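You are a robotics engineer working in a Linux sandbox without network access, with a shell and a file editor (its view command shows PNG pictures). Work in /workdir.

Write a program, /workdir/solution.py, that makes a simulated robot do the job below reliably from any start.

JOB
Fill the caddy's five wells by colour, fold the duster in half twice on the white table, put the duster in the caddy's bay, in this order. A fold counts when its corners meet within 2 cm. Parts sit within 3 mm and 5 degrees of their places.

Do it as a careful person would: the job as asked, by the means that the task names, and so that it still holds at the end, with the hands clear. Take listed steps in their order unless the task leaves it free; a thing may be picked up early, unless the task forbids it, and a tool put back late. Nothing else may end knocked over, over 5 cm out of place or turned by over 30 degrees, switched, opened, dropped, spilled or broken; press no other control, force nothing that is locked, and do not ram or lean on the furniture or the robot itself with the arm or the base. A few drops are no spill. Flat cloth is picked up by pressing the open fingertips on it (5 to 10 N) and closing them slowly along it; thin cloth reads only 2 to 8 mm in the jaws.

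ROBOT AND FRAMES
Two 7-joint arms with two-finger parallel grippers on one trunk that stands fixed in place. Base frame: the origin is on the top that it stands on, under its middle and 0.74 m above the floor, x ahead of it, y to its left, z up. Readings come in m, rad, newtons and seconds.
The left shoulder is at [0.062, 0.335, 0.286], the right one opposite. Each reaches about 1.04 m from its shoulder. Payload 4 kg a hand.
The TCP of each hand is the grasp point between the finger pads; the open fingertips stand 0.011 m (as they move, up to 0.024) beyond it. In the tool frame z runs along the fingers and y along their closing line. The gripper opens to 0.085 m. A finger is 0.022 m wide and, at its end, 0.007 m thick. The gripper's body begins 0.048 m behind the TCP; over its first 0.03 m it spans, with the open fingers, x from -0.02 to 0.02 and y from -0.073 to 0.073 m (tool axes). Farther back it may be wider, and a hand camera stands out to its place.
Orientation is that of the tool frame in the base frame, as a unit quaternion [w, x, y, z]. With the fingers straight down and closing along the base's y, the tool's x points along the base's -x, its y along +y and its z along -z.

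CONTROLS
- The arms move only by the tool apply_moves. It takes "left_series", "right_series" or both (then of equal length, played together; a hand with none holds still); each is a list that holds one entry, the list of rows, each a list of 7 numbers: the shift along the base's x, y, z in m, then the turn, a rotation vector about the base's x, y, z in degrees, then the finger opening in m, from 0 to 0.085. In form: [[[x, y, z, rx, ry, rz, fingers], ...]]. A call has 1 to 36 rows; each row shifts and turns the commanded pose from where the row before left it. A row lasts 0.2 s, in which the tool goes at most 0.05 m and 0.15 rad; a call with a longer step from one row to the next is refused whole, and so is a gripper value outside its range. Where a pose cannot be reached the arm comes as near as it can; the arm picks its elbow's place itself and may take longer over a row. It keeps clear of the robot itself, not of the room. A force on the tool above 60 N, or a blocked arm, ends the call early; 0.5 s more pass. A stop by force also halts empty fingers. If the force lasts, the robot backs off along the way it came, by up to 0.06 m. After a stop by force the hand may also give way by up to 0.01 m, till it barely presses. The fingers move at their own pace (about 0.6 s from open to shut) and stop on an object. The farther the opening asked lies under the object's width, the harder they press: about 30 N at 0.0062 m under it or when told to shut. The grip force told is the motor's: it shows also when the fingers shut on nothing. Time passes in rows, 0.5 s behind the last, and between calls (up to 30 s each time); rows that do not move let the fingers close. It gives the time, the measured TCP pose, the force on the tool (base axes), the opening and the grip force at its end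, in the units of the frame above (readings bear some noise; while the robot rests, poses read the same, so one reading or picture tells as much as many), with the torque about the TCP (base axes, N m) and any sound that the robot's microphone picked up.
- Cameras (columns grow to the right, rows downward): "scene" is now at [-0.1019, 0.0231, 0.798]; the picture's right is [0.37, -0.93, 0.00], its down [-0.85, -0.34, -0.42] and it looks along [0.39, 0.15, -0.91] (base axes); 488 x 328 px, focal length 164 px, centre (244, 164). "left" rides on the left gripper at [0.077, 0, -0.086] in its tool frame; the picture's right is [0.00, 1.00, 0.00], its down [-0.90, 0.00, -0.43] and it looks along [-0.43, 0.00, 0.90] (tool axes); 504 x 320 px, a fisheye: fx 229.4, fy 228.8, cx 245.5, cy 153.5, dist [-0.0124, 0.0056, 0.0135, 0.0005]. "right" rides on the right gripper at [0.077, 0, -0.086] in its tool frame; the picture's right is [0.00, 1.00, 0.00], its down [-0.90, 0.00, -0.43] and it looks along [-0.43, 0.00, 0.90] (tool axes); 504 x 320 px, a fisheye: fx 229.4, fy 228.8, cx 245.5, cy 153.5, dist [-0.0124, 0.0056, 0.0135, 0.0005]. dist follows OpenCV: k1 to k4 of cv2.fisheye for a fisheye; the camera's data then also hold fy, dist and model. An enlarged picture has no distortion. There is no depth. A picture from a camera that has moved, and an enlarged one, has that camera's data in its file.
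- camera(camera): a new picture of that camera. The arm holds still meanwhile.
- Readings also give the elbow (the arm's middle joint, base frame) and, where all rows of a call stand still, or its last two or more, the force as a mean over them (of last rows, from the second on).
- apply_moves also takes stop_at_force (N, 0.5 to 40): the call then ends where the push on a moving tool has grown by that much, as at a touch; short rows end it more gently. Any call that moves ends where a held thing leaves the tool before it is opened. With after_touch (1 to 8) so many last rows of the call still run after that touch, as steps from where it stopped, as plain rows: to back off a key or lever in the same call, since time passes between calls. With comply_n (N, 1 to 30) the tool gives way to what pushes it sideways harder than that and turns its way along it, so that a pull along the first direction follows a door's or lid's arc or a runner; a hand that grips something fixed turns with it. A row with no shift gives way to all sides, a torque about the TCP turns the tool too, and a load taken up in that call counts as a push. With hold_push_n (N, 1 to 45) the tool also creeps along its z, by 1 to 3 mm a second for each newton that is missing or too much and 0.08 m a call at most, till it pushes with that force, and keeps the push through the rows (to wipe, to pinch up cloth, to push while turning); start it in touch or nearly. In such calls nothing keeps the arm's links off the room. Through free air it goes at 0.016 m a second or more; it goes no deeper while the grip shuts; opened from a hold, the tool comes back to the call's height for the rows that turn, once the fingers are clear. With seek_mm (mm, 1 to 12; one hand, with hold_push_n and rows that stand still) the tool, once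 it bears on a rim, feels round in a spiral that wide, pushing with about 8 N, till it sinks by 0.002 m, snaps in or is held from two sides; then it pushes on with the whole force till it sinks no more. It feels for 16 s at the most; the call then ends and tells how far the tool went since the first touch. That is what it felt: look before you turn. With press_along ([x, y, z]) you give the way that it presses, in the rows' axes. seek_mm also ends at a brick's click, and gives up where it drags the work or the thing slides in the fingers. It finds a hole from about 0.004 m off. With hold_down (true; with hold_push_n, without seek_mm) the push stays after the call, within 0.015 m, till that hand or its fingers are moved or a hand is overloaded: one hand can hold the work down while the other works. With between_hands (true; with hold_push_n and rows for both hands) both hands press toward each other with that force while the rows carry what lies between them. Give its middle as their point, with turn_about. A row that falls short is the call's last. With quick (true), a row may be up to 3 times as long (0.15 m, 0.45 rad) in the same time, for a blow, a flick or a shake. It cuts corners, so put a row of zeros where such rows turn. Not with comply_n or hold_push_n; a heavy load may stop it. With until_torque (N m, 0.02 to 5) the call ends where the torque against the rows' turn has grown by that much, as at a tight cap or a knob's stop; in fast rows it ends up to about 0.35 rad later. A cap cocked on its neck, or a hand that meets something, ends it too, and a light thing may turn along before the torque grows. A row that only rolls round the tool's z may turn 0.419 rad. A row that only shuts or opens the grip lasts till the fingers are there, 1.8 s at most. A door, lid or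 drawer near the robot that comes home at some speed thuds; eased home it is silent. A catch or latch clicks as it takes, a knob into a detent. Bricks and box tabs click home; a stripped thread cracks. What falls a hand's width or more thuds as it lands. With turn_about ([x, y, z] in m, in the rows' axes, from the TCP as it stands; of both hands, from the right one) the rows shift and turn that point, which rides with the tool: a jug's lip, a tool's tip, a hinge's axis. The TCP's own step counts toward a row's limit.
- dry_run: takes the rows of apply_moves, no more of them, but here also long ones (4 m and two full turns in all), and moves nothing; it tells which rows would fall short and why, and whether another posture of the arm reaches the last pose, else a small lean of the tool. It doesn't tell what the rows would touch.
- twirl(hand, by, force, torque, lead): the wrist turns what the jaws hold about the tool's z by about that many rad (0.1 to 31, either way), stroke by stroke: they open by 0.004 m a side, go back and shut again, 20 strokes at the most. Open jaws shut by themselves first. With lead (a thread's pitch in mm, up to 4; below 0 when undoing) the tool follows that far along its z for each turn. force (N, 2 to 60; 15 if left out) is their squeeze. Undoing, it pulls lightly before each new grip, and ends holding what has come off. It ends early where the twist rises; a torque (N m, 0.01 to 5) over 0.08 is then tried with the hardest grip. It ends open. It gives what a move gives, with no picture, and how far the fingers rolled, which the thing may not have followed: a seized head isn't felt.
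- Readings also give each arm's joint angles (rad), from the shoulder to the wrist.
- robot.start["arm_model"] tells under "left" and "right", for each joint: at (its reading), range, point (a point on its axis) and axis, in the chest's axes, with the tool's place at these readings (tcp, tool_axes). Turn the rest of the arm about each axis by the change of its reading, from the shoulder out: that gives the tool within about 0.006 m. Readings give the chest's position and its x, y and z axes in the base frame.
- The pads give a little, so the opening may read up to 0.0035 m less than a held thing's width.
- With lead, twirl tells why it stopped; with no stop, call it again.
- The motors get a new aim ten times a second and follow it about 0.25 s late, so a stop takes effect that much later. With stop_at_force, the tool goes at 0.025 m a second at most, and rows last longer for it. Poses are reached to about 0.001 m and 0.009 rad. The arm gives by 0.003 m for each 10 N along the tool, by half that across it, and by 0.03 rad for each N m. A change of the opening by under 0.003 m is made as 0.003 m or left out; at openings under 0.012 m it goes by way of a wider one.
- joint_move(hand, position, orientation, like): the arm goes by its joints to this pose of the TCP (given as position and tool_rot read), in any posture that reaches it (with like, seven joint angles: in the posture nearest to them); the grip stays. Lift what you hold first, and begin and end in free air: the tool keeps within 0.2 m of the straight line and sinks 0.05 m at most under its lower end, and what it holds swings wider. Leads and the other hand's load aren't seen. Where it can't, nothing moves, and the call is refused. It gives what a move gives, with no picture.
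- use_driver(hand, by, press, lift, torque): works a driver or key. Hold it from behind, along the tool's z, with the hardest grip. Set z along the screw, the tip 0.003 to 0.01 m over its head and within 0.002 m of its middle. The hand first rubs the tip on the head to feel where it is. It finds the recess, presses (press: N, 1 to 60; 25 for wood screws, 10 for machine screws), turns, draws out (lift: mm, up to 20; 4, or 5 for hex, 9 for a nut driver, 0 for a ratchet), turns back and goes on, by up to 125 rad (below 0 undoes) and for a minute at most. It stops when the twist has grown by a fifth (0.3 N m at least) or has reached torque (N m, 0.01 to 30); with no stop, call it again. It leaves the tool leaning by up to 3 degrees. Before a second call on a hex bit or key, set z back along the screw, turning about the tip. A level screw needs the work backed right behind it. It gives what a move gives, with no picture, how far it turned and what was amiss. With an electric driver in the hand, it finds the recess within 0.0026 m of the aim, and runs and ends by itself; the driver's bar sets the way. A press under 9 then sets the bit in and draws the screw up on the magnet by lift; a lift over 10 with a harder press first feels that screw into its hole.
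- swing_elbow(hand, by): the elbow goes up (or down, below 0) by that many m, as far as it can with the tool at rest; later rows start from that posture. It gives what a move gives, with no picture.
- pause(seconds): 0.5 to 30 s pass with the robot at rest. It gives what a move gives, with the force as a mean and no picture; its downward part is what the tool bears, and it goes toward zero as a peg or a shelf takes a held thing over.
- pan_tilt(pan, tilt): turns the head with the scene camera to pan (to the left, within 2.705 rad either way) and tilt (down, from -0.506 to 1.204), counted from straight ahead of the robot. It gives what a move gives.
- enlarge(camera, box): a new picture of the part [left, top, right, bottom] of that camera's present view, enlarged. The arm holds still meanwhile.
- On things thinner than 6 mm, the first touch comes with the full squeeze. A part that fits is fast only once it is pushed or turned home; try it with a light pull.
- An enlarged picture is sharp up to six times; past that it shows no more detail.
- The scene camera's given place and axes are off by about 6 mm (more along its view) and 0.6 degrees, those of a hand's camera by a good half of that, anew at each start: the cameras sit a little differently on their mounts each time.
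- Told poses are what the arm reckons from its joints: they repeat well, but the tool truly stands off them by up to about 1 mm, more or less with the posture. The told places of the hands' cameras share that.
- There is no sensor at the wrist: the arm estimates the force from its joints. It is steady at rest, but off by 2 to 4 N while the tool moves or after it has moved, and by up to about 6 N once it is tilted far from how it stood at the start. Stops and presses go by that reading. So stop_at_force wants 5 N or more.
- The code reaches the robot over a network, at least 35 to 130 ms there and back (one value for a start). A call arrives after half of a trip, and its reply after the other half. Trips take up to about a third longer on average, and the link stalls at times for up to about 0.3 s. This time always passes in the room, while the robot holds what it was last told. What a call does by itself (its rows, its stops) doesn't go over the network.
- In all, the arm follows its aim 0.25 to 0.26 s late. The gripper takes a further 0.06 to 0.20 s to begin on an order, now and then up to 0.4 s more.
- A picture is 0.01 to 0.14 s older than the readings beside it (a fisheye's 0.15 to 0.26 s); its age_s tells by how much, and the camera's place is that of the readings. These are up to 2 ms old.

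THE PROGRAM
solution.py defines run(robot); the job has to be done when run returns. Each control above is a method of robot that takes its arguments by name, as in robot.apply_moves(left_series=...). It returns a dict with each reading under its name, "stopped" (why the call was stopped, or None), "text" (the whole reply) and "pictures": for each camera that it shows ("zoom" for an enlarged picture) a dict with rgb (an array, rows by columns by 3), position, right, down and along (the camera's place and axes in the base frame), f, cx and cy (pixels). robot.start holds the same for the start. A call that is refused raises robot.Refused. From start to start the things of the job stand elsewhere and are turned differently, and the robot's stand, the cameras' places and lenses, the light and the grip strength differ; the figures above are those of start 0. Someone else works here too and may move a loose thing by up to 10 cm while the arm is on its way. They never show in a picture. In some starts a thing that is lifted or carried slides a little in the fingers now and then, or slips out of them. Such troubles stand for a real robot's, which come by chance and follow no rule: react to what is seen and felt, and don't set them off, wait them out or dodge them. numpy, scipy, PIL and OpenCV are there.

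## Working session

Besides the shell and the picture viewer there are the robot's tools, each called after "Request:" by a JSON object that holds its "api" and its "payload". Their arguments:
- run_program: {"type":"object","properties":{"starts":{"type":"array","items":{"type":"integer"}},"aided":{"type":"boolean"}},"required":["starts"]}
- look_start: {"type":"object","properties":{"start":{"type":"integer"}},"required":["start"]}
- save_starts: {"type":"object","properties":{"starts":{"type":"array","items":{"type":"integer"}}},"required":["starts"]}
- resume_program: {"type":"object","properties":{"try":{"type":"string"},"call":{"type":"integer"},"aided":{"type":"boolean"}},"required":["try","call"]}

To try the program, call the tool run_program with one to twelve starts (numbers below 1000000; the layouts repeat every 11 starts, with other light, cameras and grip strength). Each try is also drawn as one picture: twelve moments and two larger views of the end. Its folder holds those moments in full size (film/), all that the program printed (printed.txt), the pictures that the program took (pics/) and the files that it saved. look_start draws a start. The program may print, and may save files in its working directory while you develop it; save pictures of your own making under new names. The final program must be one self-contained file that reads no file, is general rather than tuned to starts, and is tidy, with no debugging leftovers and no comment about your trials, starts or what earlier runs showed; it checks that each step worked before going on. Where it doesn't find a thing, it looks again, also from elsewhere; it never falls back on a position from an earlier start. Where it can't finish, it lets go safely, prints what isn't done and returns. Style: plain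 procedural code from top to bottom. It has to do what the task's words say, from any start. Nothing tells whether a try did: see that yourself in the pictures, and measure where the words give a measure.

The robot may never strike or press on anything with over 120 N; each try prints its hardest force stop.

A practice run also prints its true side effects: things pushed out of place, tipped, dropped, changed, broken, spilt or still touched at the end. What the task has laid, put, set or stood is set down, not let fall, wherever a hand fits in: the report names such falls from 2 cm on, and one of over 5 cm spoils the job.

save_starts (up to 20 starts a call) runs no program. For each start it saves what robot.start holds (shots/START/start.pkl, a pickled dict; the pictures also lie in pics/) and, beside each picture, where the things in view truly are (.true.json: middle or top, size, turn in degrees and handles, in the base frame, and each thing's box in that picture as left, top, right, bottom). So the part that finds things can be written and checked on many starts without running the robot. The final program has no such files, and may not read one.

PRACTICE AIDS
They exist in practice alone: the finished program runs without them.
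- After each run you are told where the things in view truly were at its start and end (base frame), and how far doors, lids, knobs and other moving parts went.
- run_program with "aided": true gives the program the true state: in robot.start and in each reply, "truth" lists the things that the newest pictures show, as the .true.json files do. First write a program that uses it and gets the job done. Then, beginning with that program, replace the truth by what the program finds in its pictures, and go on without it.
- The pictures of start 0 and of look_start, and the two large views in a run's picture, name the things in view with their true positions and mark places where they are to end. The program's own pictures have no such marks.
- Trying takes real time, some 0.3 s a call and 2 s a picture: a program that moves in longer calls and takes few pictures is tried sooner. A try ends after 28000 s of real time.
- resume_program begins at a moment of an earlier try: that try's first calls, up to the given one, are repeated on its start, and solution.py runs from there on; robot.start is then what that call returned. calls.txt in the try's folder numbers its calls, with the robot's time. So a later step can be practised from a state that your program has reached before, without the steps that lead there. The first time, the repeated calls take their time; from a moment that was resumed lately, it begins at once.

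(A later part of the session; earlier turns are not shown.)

```bash
cd /workdir; wc -l src/*.py dev/hook.py; cat build.sh; cat src/a_head.py src/b_arm.py
```

```text
    50 src/a_head.py
   406 src/b_arm.py
   161 src/c_see.py
   107 src/d_table.py
   299 src/e_find.py
   433 src/f_wells.py
   230 src/g_duster.py
   379 src/h_cloth.py
   381 src/i_fold.py
    46 src/z_run.py
    82 dev/hook.py
  2574 total
#!/bin/bash
cd /workdir; cat src/*.py $@ dev/hook.py > solution.py; python3 -m py_compile solution.py && wc -l solution.py
"""Fill the caddy's wells by colour, spread and fold the duster, lay it in the caddy's bay."""
import collections
import itertools

import cv2
import numpy as np
from scipy import ndimage, optimize
from scipy.spatial.transform import Rotation

HANDS = ("left", "right")
OPEN = 0.085
UP = np.array([0.0, 0.0, 1.0])

# What the program knows at the moment: the robot, its last readings and what it has seen.
S = {}


class Stuck(Exception):
    """A step that cannot be finished."""


def unit(v):
    v = np.asarray(v, float)
    return v / (np.linalg.norm(v) + 1e-12)


def wrap(deg):
    return (deg + 180.0) % 360.0 - 180.0


def heading(v):
    return np.degrees(np.arctan2(v[1], v[0]))


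def toward(deg):
    return np.array([np.cos(np.radians(deg)), np.sin(np.radians(deg))])


def turned(points, turn):
    return points @ np.array([toward(turn), toward(turn + 90)])


def at(xy, z):
    return np.array([xy[0], xy[1], z], float)


def other(hand):
    return HANDS[1 - HANDS.index(hand)]


# ---------------------------------------------------------------- arms
# A pose is [x, y, z, yaw, lean, side, opening]: the camera's side of the tool faces the heading
# yaw, the wrist leans that way by lean and sideways by side (degrees). Yaw is not wrapped, so that
# it also tells how the wrist is wound.

UPPER_ARM, FOREARM, WRIST_TO_TCP = 0.421, 0.314, 0.3095
CELL = 0.01
MAP_X, MAP_Y = np.arange(-0.3, 0.85, CELL), np.arange(-0.95, 0.96, CELL)
MAP = np.dstack(np.meshgrid(MAP_X, MAP_Y, indexing="ij"))
POST = [([0.01, 0, 0], [0.01, 0, 0.09], 0.05), ([0, 0, 0.1], [-0.08, 0, 0.7], 0.035)]


def make_pose(xy, z, yaw, lean=0.0, side=0.0, opening=OPEN):
    return np.array([xy[0], xy[1], z, yaw, lean, side, opening], float)


def changed(pose, shift=(0, 0, 0), z=None, opening=None):
    new = pose.copy()
    new[:len(shift)] += shift
    if z is not None:
        new[2] = z
    if opening is not None:
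        new[6] = opening
    return new


def axes_of(pose):
    return Rotation.from_euler("ZYX", pose[..., 3:6], degrees=True).as_matrix() * [1.0, -1.0, -1.0]


def tipping(way, angle):
    """The turn that tips an upright tool so that its wrist leads along way."""
    return Rotation.from_rotvec(np.cross(UP, at(way, 0)) * np.radians(angle)).as_matrix()


def oriented(pose, axes):
    """The pose with the tool's axes replaced, its yaw wound as before."""
    yaw, lean, side = Rotation.from_matrix(axes * [1, -1, -1]).as_euler("ZYX", degrees=True)
    return make_pose(pose, pose[2], pose[3] + wrap(yaw - pose[3]), lean, side, pose[6])


def wrist_of(pose):
    return pose[..., :3] - WRIST_TO_TCP * axes_of(pose)[..., 2]


def bearing(hand, pose):
    """Heading of the wrist as seen from the shoulder."""
    return heading(wrist_of(pose) - S["shoulder"][hand])


def wound(hand, pose):
    """The same pose with the yaw at which the wrist is wound least."""
    new = pose.copy()
    new[3] = bearing(hand, pose) + wrap(pose[3] - bearing(hand, pose))
    return new


def measured_axes(hand):
    w, x, y, z = S["now"][hand + "_tool_rot"]
    return Rotation.from_quat([x, y, z, w]).as_matrix()


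def measured(hand):
    """The pose that the readings give, with the opening last asked."""
    pose = oriented(S["aim"][hand], measured_axes(hand))
    pose[:3] = S["now"][hand + "_position"]
    return pose


def resync(hand):
    """Takes the aim from the readings and the winding from the last joint."""
    pose = measured(hand)
    roll = np.degrees(S["now"][hand + "_joint angles"][6]) * (-1 if hand == "left" else 1)
    expected = bearing(hand, pose) + roll
    pose[3] = expected + wrap(pose[3] - expected)
    S["aim"][hand] = pose


def posture(hand, poses):
    """Elbow, wrist and the room left to the joint limits (below 0: out of reach), elbow up."""
    poses = np.atleast_2d(poses)
    shoulder, axes, wrist = S["shoulder"][hand], axes_of(poses), wrist_of(poses)
    span = wrist - shoulder
    length, flat = np.linalg.norm(span, axis=1), np.hypot(span[:, 0], span[:, 1])
    cosine = (UPPER_ARM ** 2 + length ** 2 - FOREARM ** 2) / (2 * UPPER_ARM * length)
    rise = np.arctan2(span[:, 2], flat) + np.arccos(np.clip(cosine, -1, 1))
    out = span * [1, 1, 0] / flat[:, None]
    elbow = shoulder + UPPER_ARM * (out * np.cos(rise)[:, None] + UP * np.sin(rise)[:, None])
    forearm = (wrist - elbow) / FOREARM
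    bent = np.arccos(np.clip(np.sum(forearm * axes[:, :, 2], axis=1), -1, 1))
    hinge = np.cross(forearm, axes[:, :, 2])
    outward = np.cross(axes[:, :, 2], hinge)
    roll = np.degrees(np.arctan2(np.sum(outward * axes[:, :, 1], axis=1), np.sum(outward * axes[:, :, 0], axis=1)))
    nominal = poses[:, 3] - heading(span.T)
    roll = np.radians(nominal + wrap(roll - nominal))
    room = np.min([(length - 0.255) * 5, (0.715 - length) * 5, (flat - 0.12) * 5, 1.97 - bent, bent - 0.2,
                   2.85 - np.abs(roll)], axis=0)
    return elbow, wrist, room


def tool_balls(opening):
    """Balls (x, y, z, radius in the tool frame) that cover the fingers, the gripper and its camera."""
    finger, knuckle = opening / 2 + 0.004, 0.035 + opening * 0.25
    balls = [(0, s * finger, z, 0.011) for s in (-1, 1) for z in (0.012, -0.005)]
    balls += [(0, s * (finger + 0.008), -0.028, 0.015) for s in (-1, 1)]
    balls += [(0, s * knuckle, z, 0.02) for s in (-1, 0, 1) for z in (-0.068, -0.09)]
    balls += [(0.08, s * 0.012, -0.098, 0.024) for s in (-1, 1)] + [(0.05, 0, -0.13, 0.03)]
    balls += [(0, 0, z, 0.045) for z in (-0.12, -0.17, -0.22, -0.27, -0.31)]
    return np.array(balls)


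def to_segment(points, a, b):
    a, b = np.asarray(a, float), np.asarray(b, float)
    along = np.sum((points - a) * (b - a), axis=-1) / (np.sum((b - a) ** 2, axis=-1) + 1e-12)
    return np.linalg.norm(points - a - np.clip(along, 0, 1)[..., None] * (b - a), axis=-1)


def balls_at(poses, load=0.0):
    """The tool's balls at poses; load is how far something in the jaws hangs below the TCP."""
    poses = np.atleast_2d(poses)
    balls = tool_balls(poses[:, 6].max())
    centres = poses[:, None, :3] + np.einsum("nij,kj->nki", axes_of(poses), balls[:, :3])
    radii = balls[:, 3]
    if load:
        centres = np.concatenate([centres, poses[:, None, :3] - UP * (load - 0.02)], axis=1)
        radii = np.append(radii, 0.02)
    return centres, radii


def gap_to_robot(hand, poses, load=0.0):
    """For each pose, the arm's gap to the post, the arms' feet and its own upper arm."""
    centres, radii = balls_at(poses, load)
    elbow, wrist, _ = posture(hand, poses)
    shoulder = S["shoulder"][hand]
    parts = POST + [(s * [1, 1, 0], s, 0.052) for s in S["shoulder"].values()]
    gaps = [(to_segment(centres, a, b) - r - radii).min(1) for a, b, r in parts]
    gaps.append((to_segment(centres, shoulder, elbow[:, None]) - 0.05 - radii).min(1))
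    links = np.concatenate([np.linspace(elbow, wrist, 6), np.linspace(elbow, shoulder, 6)])
    gaps += [to_segment(links, a, b).min(0) - r - 0.05 for a, b, r in POST]
    return np.min(gaps, axis=0)


def gap_between(poses):
    """The gap between the two arms, for each of the poses of both."""
    arms = []
    for hand in HANDS:
        centres, radii = balls_at(poses[hand])
        elbow, wrist, _ = posture(hand, poses[hand])
        links = np.concatenate([np.linspace(elbow, wrist, 6), np.linspace(elbow, S["shoulder"][hand], 7)])
        arms.append((np.concatenate([centres, links.transpose(1, 0, 2)], axis=1), np.append(radii, [0.05] * 13)))
    (a, a_radii), (b, b_radii) = arms
    return (np.linalg.norm(a[:, :, None] - b[:, None], axis=3) - a_radii[:, None] - b_radii).min((1, 2))


def beside_things(poses, things, load):
    """The tool's balls, the things (x, y, radius, height) near them and the level gaps between them."""
    centres, radii = balls_at(poses, load)
    flat = centres[..., :2].reshape(-1, 2)
    things = np.vstack([things, [9, 9, 0, 0]])
    near = np.all((things[:, :2] > flat.min(0) - 0.12) & (things[:, :2] < flat.max(0) + 0.12), axis=1)
    things = things[near | (things[:, 0] == 9)]
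    beside = np.hypot(centres[:, :, None, 0] - things[:, 0], centres[:, :, None, 1] - things[:, 1]) - things[:, 2]
    return centres, radii, things, np.maximum(beside, 0)


def gap_to_things(poses, things, load=0.0):
    """Least gap between the tool at poses and things."""
    centres, radii, things, beside = beside_things(poses, things, load)
    return (np.hypot(beside, np.maximum(centres[:, :, None, 2] - things[:, 3], 0)) - radii[:, None]).min()


def gap_to_table(poses):
    """Least height over the table of the gripper's body, its camera and the wrist."""
    centres, radii = balls_at(poses)
    return (centres[:, 6:, 2] - radii[6:]).min()


def lowest_clear(poses, things, load, margins):
    """For each pose, the lowest z at which the tool passes over the things with the margin."""
    centres, radii, things, beside = beside_things(poses, things, load)
    over = (radii[None, :, None] + margins[:, None, None]) ** 2 - beside ** 2
    needed = np.where(over > 0, things[:, 3] + np.sqrt(np.maximum(over, 0)), -1).max(2)
    return (needed - centres[..., 2]).max(1) + poses[:, 2]


def fits(hand, poses, things, room=0.02, gap=0.01):
    """Whether the arm reaches all the poses without touching anything."""
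    return (posture(hand, poses)[2].min() > room and gap_to_robot(hand, poses).min() > gap
            and gap_to_things(poses, things) > gap)


def line(start, end, step=0.04, turn=7.5):
    """Poses a row apart from start (left out) to end; the opening is set at once."""
    angle = np.degrees(Rotation.from_matrix(axes_of(start).T @ axes_of(end)).magnitude())
    angle = max(angle, np.abs(end - start)[3:6].max())
    count = max(1, int(np.ceil(max(np.linalg.norm((end - start)[:3]) / step, angle / turn) - 1e-6)))
    poses = np.linspace(start, end, count + 1)[1:]
    poses[:, 6] = end[6]
    return poses


def through(start, stops, step=0.04):
    stops = [start] + list(stops)
    return np.concatenate([line(a, b, step) for a, b in zip(stops, stops[1:])])


def together(start, stops, step=0.02):
    """Poses a row apart for the hands in stops, which reach each stop at the same time."""
    paths = {hand: [] for hand in stops[0]}
    for stop in stops:
        count = max(len(line(start[hand], stop[hand], step)) for hand in paths)
        for hand in paths:
            paths[hand].append(np.linspace(changed(start[hand], opening=stop[hand][6]), stop[hand], count + 1)[1:])
        start = stop
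    return {hand: np.concatenate(parts) for hand, parts in paths.items()}


def paced(poses, step, turn=0.135):
    """The way through poses (the first one left out), cut into rows of equal effort."""
    axes = axes_of(poses)
    turns = Rotation.from_matrix(axes[1:] @ axes[:-1].transpose(0, 2, 1)).magnitude()
    effort = np.maximum(np.linalg.norm(np.diff(poses[:, :3], axis=0), axis=1) / step, turns / turn)
    effort = np.concatenate([[0], np.cumsum(effort + 1e-9)])
    marks = np.linspace(0, effort[-1], int(np.ceil(effort[-1])) + 1)[1:]
    rows = np.array([np.interp(marks, effort, column) for column in poses.T]).T
    rows[:, 6] = poses[-1, 6]
    return rows


def rows_of(start, poses):
    chain = np.vstack([start, poses])
    axes = axes_of(chain)
    turns = Rotation.from_matrix(axes[1:] @ axes[:-1].transpose(0, 2, 1)).as_rotvec(degrees=True)
    return np.hstack([np.diff(chain[:, :3], axis=0), turns, np.clip(chain[1:, 6:], 0, OPEN)]).tolist()


def series_of(paths, rows):
    return {hand + "_series": [rows_of(S["aim"][hand], poses[rows])] for hand, poses in paths.items()}


def padded(paths):
    """The paths made equally long by waiting at their ends, and that length."""
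    count = max(len(poses) for poses in paths.values())
    return {hand: np.vstack([poses] + [poses[-1]] * (count - len(poses))) for hand, poses in paths.items()}, count


def in_reach(paths):
    """Asks the robot whether the hands can follow the paths from where they stand."""
    paths, count = padded(paths)
    try:
        reply = S["robot"].dry_run(**series_of(paths, np.round(np.linspace(0, count - 1, min(count, 36))).astype(int)))
    except S["robot"].Refused:
        return False
    return "fall short" not in reply["text"]


def play(paths, **options):
    """Plays the poses of one or both hands; tells whether they got to the end."""
    paths, count = padded(paths)
    for part in np.array_split(np.arange(count), -(-count // 36)):
        S["now"] = S["robot"].apply_moves(**series_of(paths, part), **options)
        arrived = not S["now"]["stopped"]
        for hand, poses in paths.items():
            S["aim"][hand] = poses[part[-1]].copy()
            off = np.abs(measured(hand) - S["aim"][hand])
            missed = off[:3].max() > 0.008 or off[3:6].max() > 3
            if S["now"]["stopped"] or missed or "hold_push_n" in options:
                S["aim"][hand] = measured(hand)
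            arrived = arrived and not missed
        if not arrived:
            return False
    return True


def move(hand, *stops, step=0.04, **options):
    return play({hand: through(S["aim"][hand], stops, step)}, **options)


def move_together(*stops, step=0.02, **options):
    return play(together(S["aim"], stops, step), **options)


def grip(hand, opening):
    return move(hand, changed(S["aim"][hand], opening=opening))


def width(hand):
    return S["now"][hand + "_width"]


def rest(seconds=0.5):
    S["now"] = S["robot"].pause(seconds=seconds)


def route(hand, start, goal, shape, things, load, least):
    """A clear way round the shoulder, as low as may be, or None; shape bends it and twists the tool."""
    shoulder = S["shoulder"][hand][:2]
    a, b = start[:2] - shoulder, goal[:2] - shoulder
    t = np.linspace(0, 1, 31)
    bump = np.sin(np.pi * t)
    radius = np.linalg.norm(a) * (1 - t) + np.linalg.norm(b) * t + bump * (shape[0] * (1 - t) + shape[1] * t)
    poses = np.linspace(start, goal, len(t))
    poses[:, :2] = shoulder + radius[:, None] * toward(heading(a) * (1 - t) + heading(b) * t).T
    poses[:, 3] += bump * shape[2]
    poses[:, 6] = max(start[6], goal[6], width(hand))
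    ease = np.minimum(1, 5 * bump)
    z = np.maximum(lowest_clear(poses, things, load, 0.003 + 0.019 * ease), least)
    z[[0, -1]] = np.maximum(z[[0, -1]], [start[2], goal[2]])
    run = np.concatenate([[0], np.cumsum(np.linalg.norm(np.diff(poses[:, :2], axis=0), axis=1))])
    for _ in range(12):
        poses[:, 2] = (ndimage.maximum_filter1d(z, 3) - np.abs(run[:, None] - run) * (1.0 if load else 0.4)).max(1)
        if poses[:, 2].max() > 0.5:
            return None
        tight = (posture(hand, poses)[2] < 0.03 * ease - 0.03) | (gap_to_robot(hand, poses, load) < 0.022 * ease - 0.01)
        if not tight[1:-1].any():
            apart = gap_between({hand: poses, other(hand): S["aim"][other(hand)]}) > 0.025 * ease - 0.01
            return np.vstack([start, poses, goal]) if apart[1:-1].all() else None
        z = np.where(tight, poses[:, 2] + 0.025, z)
    return None


def travel(hand, goal, load=0.0, least=0.1, step=0.042, things=None):
    """Takes the hand to goal by a clear way; a load is kept low over open table. Tells if it got there."""
    start = S["aim"][hand]
    things = obstacles() if things is None else things
    far = np.linalg.norm(goal[:2] - start[:2]) > 0.1
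    bends = (0.0, -0.14, -0.07, 0.07, 0.14) if load and far else (0.0,)
    ways = []
    for shapes in (itertools.product(bends, bends, (0, -50, 50) if load and far else (0,)),
                   ((b, b, twist) for b in (0.0, -0.08, 0.08, 0.16) for twist in (0, -45, 45))):
        for shape in shapes:
            poses = route(hand, start, goal, shape, things, load, least)
            if poses is not None:
                poses = paced(poses, step, 0.1 if load else 0.135)
                ways.append((len(poses) + (drop_risk(poses, load) if load else 0), poses))
        if ways and (load or min(way[1][:, 2].max() for way in ways) < max(start[2], goal[2]) + 0.08):
            break
    for _, poses in sorted(ways, key=lambda way: way[0])[:5]:
        if in_reach({hand: poses}):
            return play({hand: poses})
    return False


def travel_together(goals, least, things):
    """Takes the hands to their goals, at the same time where their ways allow it. Tells if they got there."""
    def way(hand, bend, wait):
        poses = route(hand, S["aim"][hand], goals[hand], (bend, bend, 0), things, 0.0, least)
        return None if poses is None else np.vstack([S["aim"][hand]] * wait + [paced(poses, 0.042)])

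    for waits in ((0, 0), (10, 0), (0, 10)) if len(goals) == 2 else ():
        for bends in sorted(itertools.product((0, -0.1, 0.1), repeat=2), key=lambda bends: np.abs(bends).sum()):
            ways = {hand: way(hand, bend, wait) for hand, bend, wait in zip(goals, bends, waits)}
            if all(poses is not None for poses in ways.values()) and gap_between(padded(ways)[0]).min() > 0.008 and in_reach(ways):
                return play(ways)
    left_over = [hand for hand, goal in goals.items() if not travel(hand, goal, least=least, things=things)]
    return all(travel(hand, goals[hand], least=least, things=things) for hand in left_over)


def parked(hand):
    s = 1 if hand == "left" else -1
    return make_pose(S["shoulder"][hand][:2] + 0.3 * toward(60 * s), 0.38, 75 * s, -10, opening=S["aim"][hand][6])


def unwind(hand):
    """Parks the arm by its joints, elbow up and wrist unwound; tells whether that could be done."""
    goal, s = parked(hand), -1 if hand == "left" else 1
    x, y, z, w = Rotation.from_matrix(axes_of(goal)).as_quat()
    first = s * np.radians(bearing(hand, goal))
    try:
        S["now"] = S["robot"].joint_move(hand=hand, position=goal[:3].tolist(), orientation=[w, x, y, z],
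                                         like=[first, 0.2, 0, 1.5, 0, 1.4, s * np.radians(goal[3]) - first])
    except S["robot"].Refused:
        return False
    resync(hand)
    return True


def raise_elbow(hand):
    """Swings the elbow up again where it has wandered off to the side."""
    if np.linalg.norm(posture(hand, S["aim"][hand])[0][0] - S["now"][hand + "_elbow"]) > 0.06:
        trace("elbow", hand, posture(hand, S["aim"][hand])[0][0], S["now"][hand + "_elbow"])
        try:
            S["now"] = S["robot"].swing_elbow(hand=hand, by=0.3)
        except S["robot"].Refused:
            pass


def park(*hands):
    """Takes the hands up and aside, out of the head camera's view of the table's middle."""
    def away():
        return [hand for hand in hands if np.abs(S["aim"][hand] - parked(hand))[:3].max() > 0.01]

    for hand in away():
        raise_elbow(hand)
    travel_together({hand: parked(hand) for hand in away()}, 0.14, obstacles())
    for hand in away():
        now = S["aim"][hand]
        trace("hard to park", hand, now)
        move(hand, changed(now, z=max(now[2], 0.4)), changed(now, (min(0, 0.38 - now[0]), 0), z=0.41))
        if not travel(hand, parked(hand)) and not unwind(hand):
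            raise Stuck(f"the {hand} arm can't get out of the way")
    for hand in hands:
        joints = S["now"][hand + "_joint angles"]
        if not -0.35 < joints[1] < 0.1 or abs(joints[4]) > 1:
            trace("unwind", hand, joints, unwind(hand), S["now"][hand + "_joint angles"])
```

```bash
cd /workdir; cat src/h_cloth.py
```

```text
# ---------------------------------------------------------------- pinching and laying cloth

# Ways of laying hanging cloth. stops: how far before their end the hands pass, how high, and how far
# they are tipped ahead. The cloth ends from behind to ahead of the hands and half to either side.
KITE = dict(stops=((-0.37, 0.44, 0), (-0.35, 0.4, 0), (0, 0.05, 0)), behind=0.38, ahead=0.03, half=0.07, overhang=-0.06, ease=45)
SHEET = dict(stops=((-0.31, 0.33, 0), (-0.305, 0.3, 0), (-0.26, 0.265, 0), (-0.16, 0.165, 0), (-0.06, 0.072, 0), (0, 0.046, 0)),
             behind=0.265, ahead=0.044, half=0.155, overhang=0.1, ease=30)
FLAPPING = dict(SHEET, stops=((-0.325, 0.385, 0), (-0.322, 0.335, 0), (-0.26, 0.28, 0)) + SHEET["stops"][3:], behind=0.294, ahead=0.04, ease=40)
OVER_EDGE = dict(FLAPPING, stops=((-0.35, 0.36, 0), (-0.35, 0.19, 0), (-0.27, 0.17, 0), (-0.17, 0.1, 0), (-0.09, 0.065, 0), (0, 0.046, 0)),
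                 behind=0.265, ahead=0.044, inland=0.29)
STRIP = dict(stops=((-0.2, 0.2, 0), (-0.19, 0.175, 0), (-0.13, 0.145, 0), (-0.07, 0.1, 0), (-0.03, 0.05, 0), (0, 0.032, 0)),
             behind=0.15, ahead=0.01, half=0.155, overhang=0.05, ease=15)
PACK = dict(stops=((-0.23, 0.195, 20), (-0.22, 0.17, 20), (-0.16, 0.14, 25), (-0.1, 0.095, 35), (-0.06, 0.058, 40),
                   (-0.035, 0.041, 45), (0, 0.041, 45)), behind=0.14, ahead=0.025, half=0.08, overhang=0.05, ease=0)
EASINGS = np.array(sorted(itertools.product(range(-30, 31, 10), repeat=2), key=lambda tilt: np.hypot(*tilt)))
LEEWAY = 0.012 * toward(np.arange(0, 360, 90)).T  # how far from its planned place cloth may come to lie
ONE_LAYER_RIDGE, TWO_LAYER_RIDGE, FOUR_LAYER_RIDGE = 0.0014, 0.0029, 0.0046  # the least that the jaws read on them
PINCH = 0.042  # the opening from which one layer is pinched
TIPS = 0.0225  # how far the half-shut fingertips stand beyond the TCP


def fingertips(pose):
    return pose[..., :2] + TIPS * axes_of(pose)[..., :2, 2]


def eased(hand, pose, most):
    """The pose, tilted about the fingertips as little as the arm needs, or None; on the table the jaws stay level."""
    tilts = EASINGS[(np.hypot(*EASINGS.T) <= most) & ((EASINGS[:, 1] == 0) | (pose[2] > 0.045))]
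    poses = np.tile(pose, (len(tilts), 1))
    poses[:, 4:6] += tilts
    poses[:, :2] += fingertips(pose) - fingertips(poses)
    poses = poses[posture(hand, poses)[2] > 0.04][:12]
    good = poses[gap_to_robot(hand, poses) > 0.012] if len(poses) else poses
    return good[0] if len(good) else None


def passable(paths, things):
    """Whether the hands can follow the paths, clear of things and of each other."""
    return (all(fits(hand, poses, things, 0.0, 0.005) for hand, poses in paths.items())
            and (len(paths) < 2 or gap_between(paths).min() > 0.005))


def pinch_poses(hand, spot, closing, opening, slack=0, leans=(0,)):
    """The poses in which the hand can pinch at spot, closing along that heading or slack beside it."""
    poses, things = [], obstacles(duster=False)
    for turn, off, lean in itertools.product((90, -90), sorted({-slack, 0, slack}), leans):
        pose = make_pose(spot, 0.025, closing + turn + off, lean, opening=opening)
        pose = eased(hand, wound(hand, changed(pose, spot - fingertips(pose))), 0 if lean else 20)
        if pose is not None and fits(hand, np.array([pose, changed(pose, z=0.1)]), things, 0.0):
            poses.append(pose)
    return poses


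def pinch_choices(*pinches, slack=0, leans=(0,)):
    """All ways in which the hands can make the pinches (spot, closing, opening), one each."""
    choices = []
    for hands in itertools.permutations(HANDS, len(pinches)):
        poses = [pinch_poses(hand, *pinch, slack, leans) for hand, pinch in zip(hands, pinches)]
        choices += [dict(zip(hands, choice)) for choice in itertools.product(*poses)]
    return [grips for grips in choices if len(grips) < 2 or gap_between(grips).min() > 0.015]


def jaw_line(pose, closing):
    """The way along which the jaws close, taken in the sense of the heading closing."""
    way = toward(pose[3] + 90)
    return way * np.sign(way @ toward(closing))


def carried(grips, place, turn, way, tilt, ease):
    """The grips moved as one, their middle to place, turned and tipped; None if they can't get there.

    In the air the wrists lean apart where they would come too close to each other.
    """
    middle = np.mean([pose[:3] for pose in grips.values()], axis=0)
    turning = tipping(way, tilt) @ Rotation.from_euler("z", turn, degrees=True).as_matrix()
    for splay in (0, 12, 24) if ease and place[2] > 0.06 else (0,):
        moved = {}
        for hand, pose in grips.items():
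            new = oriented(changed(pose, (0, 0, 0, turn), opening=0.0), turning @ axes_of(pose))
            new[:3] = place + turning @ (pose[:3] - middle)
            leaning = oriented(new, tipping(unit(new[:2] - place[:2]), splay) @ axes_of(new)) if splay else new
            moved[hand] = eased(hand, changed(leaning, fingertips(new) - fingertips(leaning)), ease)
            if moved[hand] is None:
                return None
        if len(moved) < 2 or gap_between(moved).min() > 0.012:
            return moved
    return None


def spanned(grips, span):
    """The grips of both hands, moved apart until their fingertips are span from each other."""
    apart = fingertips(grips["left"]) - fingertips(grips["right"])
    shift = (unit(apart) * span - apart) / 2
    return {"left": changed(grips["left"], shift), "right": changed(grips["right"], -shift)}


def in_cloths_way():
    """What the cloth has to keep clear of on the table, as rows (x, y, radius)."""
    things = obstacles(duster=False)
    return np.vstack([robot_feet(), things[:, :3] + np.outer(things[:, 3] > 0.1, [0, 0, 0.03])])


def places_to_lay(lay, way):
    """Where the hands may end so that the cloth lies on the open table, and what each place costs."""
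    things = in_cloths_way()[:, None]
    middles = np.array(list(itertools.product(np.arange(0.15, 0.5, 0.012), np.arange(-0.24, 0.25, 0.03))))
    ends = middles + way * (lay["behind"] - lay["ahead"]) / 2
    if "inland" in lay:
        brink, inland = S["brink"]
        ends = brink + lay["inland"] * way + np.outer(np.arange(-0.12, 0.121, 0.015), left_of(way))
        middles = ends - way * (lay["behind"] - lay["ahead"]) / 2
    along, across = (things[..., :2] - ends) @ way, np.abs((things[..., :2] - ends) @ left_of(way))
    good = np.full(len(ends), "inland" not in lay or way @ toward(inland) > 0.99)
    for behind, gap, overhang in ((lay["behind"], 0.02, -0.016), (-lay["stops"][0][0], 0.0, lay["overhang"])):
        beyond = np.maximum(np.maximum(-behind - along, along - lay["ahead"]), 0)
        good &= (np.hypot(beyond, np.maximum(across - lay["half"], 0)) - things[..., 2]).min(0) > gap
        good &= ends[:, 0] + max(way[0] * lay["ahead"], -way[0] * behind) + lay["half"] * abs(way[1]) < S["edge"] + overhang
    return ends[good], np.linalg.norm(middles[good] - [min(S["edge"] - 0.175, 0.4), 0], axis=1)


def plan_lay(choices, leads, lay, liked, suits=lambda stop, way: True):
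    """Picks grips among the choices and the stops by which they lay the cloth on the table, or None.

    leads are the headings, as the cloth is held now, that may go first; liked(grips) are the best to lay along;
    suits(last stop, way) tells whether the work can go on from where the cloth would then lie.
    """
    options = []
    for direction in range(-180, 180, 15):
        ends, costs = places_to_lay(lay, toward(direction))
        for grips, lead in itertools.product(choices, leads):
            turn = wrap(direction - lead)
            winding = max(abs(pose[3] - bearing(hand, pose)) + 2 * abs(pose[4]) for hand, pose in grips.items())
            cost = 0.0004 * abs(turn) + 0.0002 * winding + 0.002 * np.abs(wrap(direction - np.array(liked(grips)))).min()
            options += [(cost + extra, grips, turn, toward(direction), end) for end, extra in zip(ends, costs)]
    things, top, failures = obstacles(duster=False), lay["stops"][0][1], collections.Counter()
    for cost, grips, turn, way, end in sorted(options, key=lambda option: option[0]):
        if failures[id(grips), turn] > 15 or sum(failures.values()) > 1200:
            continue
        stops = []
        for back, z, tilt in lay["stops"][::-1]:
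            stops.insert(0, carried(grips, at(end + back * way, z), turn, way, tilt, lay["ease"]))
            if stops[0] is None:
                break
        else:
            middle = np.mean([pose[:3] for pose in grips.values()], axis=0)
            heights = [top] if np.linalg.norm(middle[:2] - bay_frame()[0]) < 0.15 else [min(top, 0.3), top / 2]
            lifts = (carried(grips, at(middle, max(middle[2], z)), 0, way, 0, lay["ease"]) for z in heights)
            stops.insert(0, next((lift for lift in lifts if lift), None))
            if stops[0] is not None and not suits(stops[-1], way):
                continue
            if stops[0] is not None and passable(together(grips, stops, 0.05), things):
                trace("plan", cost, turn, way.round(2), end, {hand: pose[3:6] for hand, pose in grips.items()})
                return {"grips": grips, "stops": stops, "way": way, "turn": turn}
        failures[id(grips), turn] += 1
    trace("no plan", len(choices), len(options))
    return None


def holding(*hands):
    return all(S["aim"][hand][6] == 0 and width(hand) > 0.0006 for hand in hands)


def touch(grips, seen, sweeps=None):
    """Sets the fingertips on the cloth in the poses, if it still lies as seen; tells whether they stand there.

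    With sweeps, the hands come down aslant, from that far before their places.
    """
    park(*(hand for hand in HANDS if hand not in grips))
    before = {hand: changed(pose, -sweeps[hand]) for hand, pose in grips.items()} if sweeps else grips
    if not travel_together({hand: changed(pose, z=0.085) for hand, pose in before.items()}, 0.1, obstacles(duster=False)):
        return False
    if seen and not unmoved(seen):
        return False
    if sweeps:
        move_together({hand: changed(pose, z=0.05) for hand, pose in before.items()},
                      {hand: changed(pose, 0.2 * sweeps[hand], z=0.033) for hand, pose in before.items()},
                      {hand: changed(pose, z=0.029) for hand, pose in grips.items()}, step=0.008)
    come_down(grips)
    return True


def come_down(grips):
    move_together({hand: changed(pose, z=min(0.045, S["aim"][hand][2])) for hand, pose in grips.items()})
    for hand in grips:
        move(hand, changed(S["aim"][hand], z=0.005), step=0.004, stop_at_force=5)


def shut_on_cloth(grips, push, drifts=None):
    """Shuts the pressed fingers slowly along the cloth while the hands drift."""
    starts, opening = dict(S["aim"]), max(pose[6] for pose in grips.values())
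    shares = [1, *np.arange(opening, 0.009, -0.0063) / opening, 0]
    for _ in range(2):
        play({hand: np.array([changed(starts[hand], drifts[hand] * (1 - share) if drifts else (), S["aim"][hand][2], pose[6] * share)
                              for share in shares]) for hand, pose in grips.items()}, hold_push_n=push, press_along=[0, 0, -1])
        if not S["now"]["stopped"]:
            break
        shares = np.linspace(min(1, max(width(hand) for hand in grips) / opening), 0, 4)
    rest()
    trace("pinched", [(hand, round(float(measured(hand)[2]), 4), width(hand)) for hand in grips], push)


def pinch(grips, seen, push, drifts=None, most=OPEN):
    """Pinches the cloth in the poses, if it still lies as seen; tells whether the jaws hold it.

    Jaws that come up empty try harder; jaws that read over most are propped open by a fold and bite again.
    """
    if not touch(grips, seen):
        return False
    empty = grips
    for tries in range(3):
        if tries:
            move_together({hand: changed(S["aim"][hand], z=0.036, opening=0.012) for hand in empty},
                          {hand: changed(pose, z=0.05) for hand, pose in empty.items()})
            come_down(empty)
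        shut_on_cloth(empty, push + 4 * tries, drifts)
        empty = {hand: pose for hand, pose in grips.items() if width(hand) < ONE_LAYER_RIDGE}
        if not empty:
            break
    propped = {hand: changed(S["aim"][hand], z=0.034, opening=0.034) for hand in grips if width(hand) > most}
    if propped:
        move_together({hand: changed(pose, z=0.032, opening=0.0) for hand, pose in propped.items()}, propped, propped)
        come_down(propped)
        shut_on_cloth(propped, push)
    return holding(*grips)


def spread_fingers(shifts, opening, push):
    """Opens the pressed fingers on the cloth while the hands shift, and lifts them off."""
    shares = np.append([0] * 5, np.linspace(0, 1, 17))
    play({hand: np.array([changed(S["aim"][hand], share * shift, opening=max(S["aim"][hand][6], share * opening)) for share in shares])
          for hand, shift in shifts.items()}, hold_push_n=push, press_along=[0, 0, -1])
    move_together({hand: changed(S["aim"][hand], z=0.08) for hand in shifts})


def unpinch(outs, opening, back=0.0):
    """Sets pinches down, backing off by that much, and spreads them flat: the finger on the side of out draws away."""
    move_together({hand: changed(S["aim"][hand], -back * out, z=0.032) for hand, out in outs.items()}, step=0.005)
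    spread_fingers({hand: (opening / 2 + back) * out for hand, out in outs.items()}, opening, 9)


def effort(grips):
    return sum(np.abs(pose - S["aim"][hand])[:6] @ [300, 300, 0, 1, 3, 3] for hand, pose in grips.items())


def iron(seen, corners):
    """Smooths out what pinches have left in corners: pressed fingers spread along each diagonal, then across it.

    Tells whether the hands could get at the corners.
    """
    for inset, turn, shift in ((0.066, 0, 0.036), (0.036, 90, 0.0)):
        spots = [(corner["tip"] + inset * corner["inward"], heading(corner["inward"]) + turn, 0.08) for corner in corners]
        choices = pinch_choices(*spots, slack=20)
        if not choices:
            return bool(turn)
        grips = {hand: changed(pose, opening=0.004) for hand, pose in min(choices, key=effort).items()}
        trace("iron", [corner["tip"] for corner in corners])
        if not touch(grips, None if turn else seen):
            break
        spread_fingers({hand: -shift * corner["inward"] for hand, corner in zip(grips, corners)}, 0.08, 10)
    return True


def uncurl(seen, corners):
    """Takes the curl out of corners: each is pinched along its diagonal and spread flat again.

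    Tells whether the hands could get at the corners.
    """
    inset, opening = (0.01, 0.032) if S["variant"] else (0.019, PINCH)
    spots = [(corner["tip"] + (inset + opening / 2) * corner["inward"], heading(corner["inward"]), opening) for corner in corners]
    choices = pinch_choices(*spots) or pinch_choices(*spots, slack=20)
    if not choices:
        return False
    grips = min(choices, key=effort)
    inward = {hand: jaw_line(pose, spot[1]) for (hand, pose), spot in zip(grips.items(), spots)}
    trace("uncurl", inset, [corner["tip"] for corner in corners])
    if touch(grips, seen, {hand: -0.025 * way for hand, way in inward.items()}):
        shut_on_cloth(grips, 7, {hand: opening / 2 * way for hand, way in inward.items()})
        spread_fingers({hand: -(opening / 2 + 0.0065) * way for hand, way in inward.items()}, opening + 0.013, 7)
    return True


def stretch(seen, corners, by):
    """Draws the cloth between two corners taut: the hands press on them and move apart. Tells whether they could get at them."""
    spots = [(corner["tip"] + 0.035 * corner["inward"], heading(corner["inward"]) + 90, 0.02) for corner in corners]
    choices = pinch_choices(*spots, slack=20) or pinch_choices(*spots, slack=60)
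    if not choices:
        return False
    grips, way = min(choices, key=effort), unit(corners[0]["tip"] - corners[1]["tip"])
    trace("stretch", by, [corner["tip"] for corner in corners])
    if touch(grips, seen):
        spread_fingers({hand: sign * by / 2 * way for hand, sign in zip(grips, (1, -1))}, 0.02, 6)
    return True


def treat(seen, corners, treatment):
    """Treats two of the corners at once, or else one; tells whether the hands could get at any."""
    return any(treatment(seen, list(some)) for count in (2, 1) for some in itertools.combinations(corners, count))


def slide(seen, corners, suits):
    """Slides the folded duster under pressed fingers to the nearest place whose corners suit; gives its turn, or None."""
    middle, things = corners.mean(0), in_cloths_way()

    def moved(place, turn, share=1.0):
        return middle + share * (place - middle) + turned(corners - middle, share * turn)

    def clear(tips):
        return tips[:, 0].max() < S["edge"] - 0.015 and all(
            (to_segment(things[:, :2], a, b) - things[:, 2]).min() > 0 for a, b in zip(tips, np.roll(tips, 1, axis=0)))

    places = np.array(list(itertools.product(np.arange(0.2, 0.5, 0.02), np.arange(-0.21, 0.28, 0.03))))
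    for place, turn in sorted(itertools.product(places, range(-180, 180, 15)),
                              key=lambda goal: np.linalg.norm(goal[0] - middle) + 0.001 * abs(goal[1])):
        if not (all(clear(moved(place, turn, share)) for share in (1, 0.8, 0.6))
                and all(suits(moved(place, turn) + shift) for shift in LEEWAY)):
            continue
        for hand in sorted(HANDS, key=lambda hand: abs(np.linalg.norm(S["shoulder"][hand][:2] - (place + middle) / 2) - 0.42)):
            yaw = heading((place + middle) / 2 - S["shoulder"][hand][:2])
            start, end = make_pose(middle, 0.02, yaw - turn / 2, opening=0.08), make_pose(place, 0.02, yaw + turn / 2, opening=0.08)
            if passable({hand: line(start, end)}, obstacles(duster=False)):
                trace("slide", hand, middle, place, turn)
                if not touch({hand: start}, seen):
                    return 0
                start = S["aim"][hand]
                play({hand: np.vstack([start, line(start, changed(end, z=start[2]), 0.012, 5.5)])}, hold_push_n=5, press_along=[0, 0, -1])
                move(hand, changed(S["aim"][hand], z=0.09))
                return S["aim"][hand][3] - start[3]
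    return None


def follow(plan):
    """Lifts the cloth and lays it by the plan; tells whether it is still held at the end."""
    for stops, step in ((plan["stops"][:2], 0.025), (plan["stops"][2:], 0.018)):
        for _ in range(2):
            arrived = move_together(*stops, step=step)
            hindered = S["now"]["stopped"] and "left the tool" not in S["now"]["stopped"]
            rest()
            trace("laid", arrived, [width(hand) for hand in plan["grips"]], [(S["aim"][hand] - stops[-1][hand]).round(3) for hand in plan["grips"]] if not arrived else "")
            if hindered or not holding(*plan["grips"]):
                return False
            if arrived:
                break
            stops = stops[-1:]
    S["laid by"] = [pose[:2] for pose in plan["stops"][-1].values()]
    return all(np.abs(S["aim"][hand] - pose)[:3].max() < 0.03 for hand, pose in plan["stops"][-1].items())


def let_go(*hands, opening=0.022):
    """Opens the jaws, draws the fingers off the cloth and lifts the hands."""
    play({hand: np.array([changed(S["aim"][hand], opening=max(opening, S["aim"][hand][6]))] * 3) for hand in hands})
    off = {hand: changed(S["aim"][hand], -0.045 * axes_of(S["aim"][hand])[:, 2]) for hand in hands}
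    move_together(off, {hand: changed(pose, (0, 0, 0.03)) for hand, pose in off.items()})


def kite_headings(grips):
    return [90 if "left" in grips else -90]


def put_down():
    """Gets the duster out of the hands, laid on the table, and the arms out of the way."""
    rest()
    held = sorted((hand for hand in HANDS if holding(hand)), key=lambda hand: S["aim"][hand][0])
    for hand in HANDS:
        now = S["aim"][hand]
        if hand not in held[:1] and now[2] < 0.35:
            let_go(hand)
        elif hand not in held[:1]:
            grip(hand, 0.03)
    if held:
        hand = held[0]
        if S["aim"][hand][2] > 0.07:
            park(other(hand))
            plan = plan_lay([{hand: S["aim"][hand]}], range(0, 360, 45), KITE, kite_headings)
            if plan is None or not follow(plan):
                move(hand, changed(S["aim"][hand], z=0.06), stop_at_force=10)
        let_go(hand)
    park(*HANDS)
```

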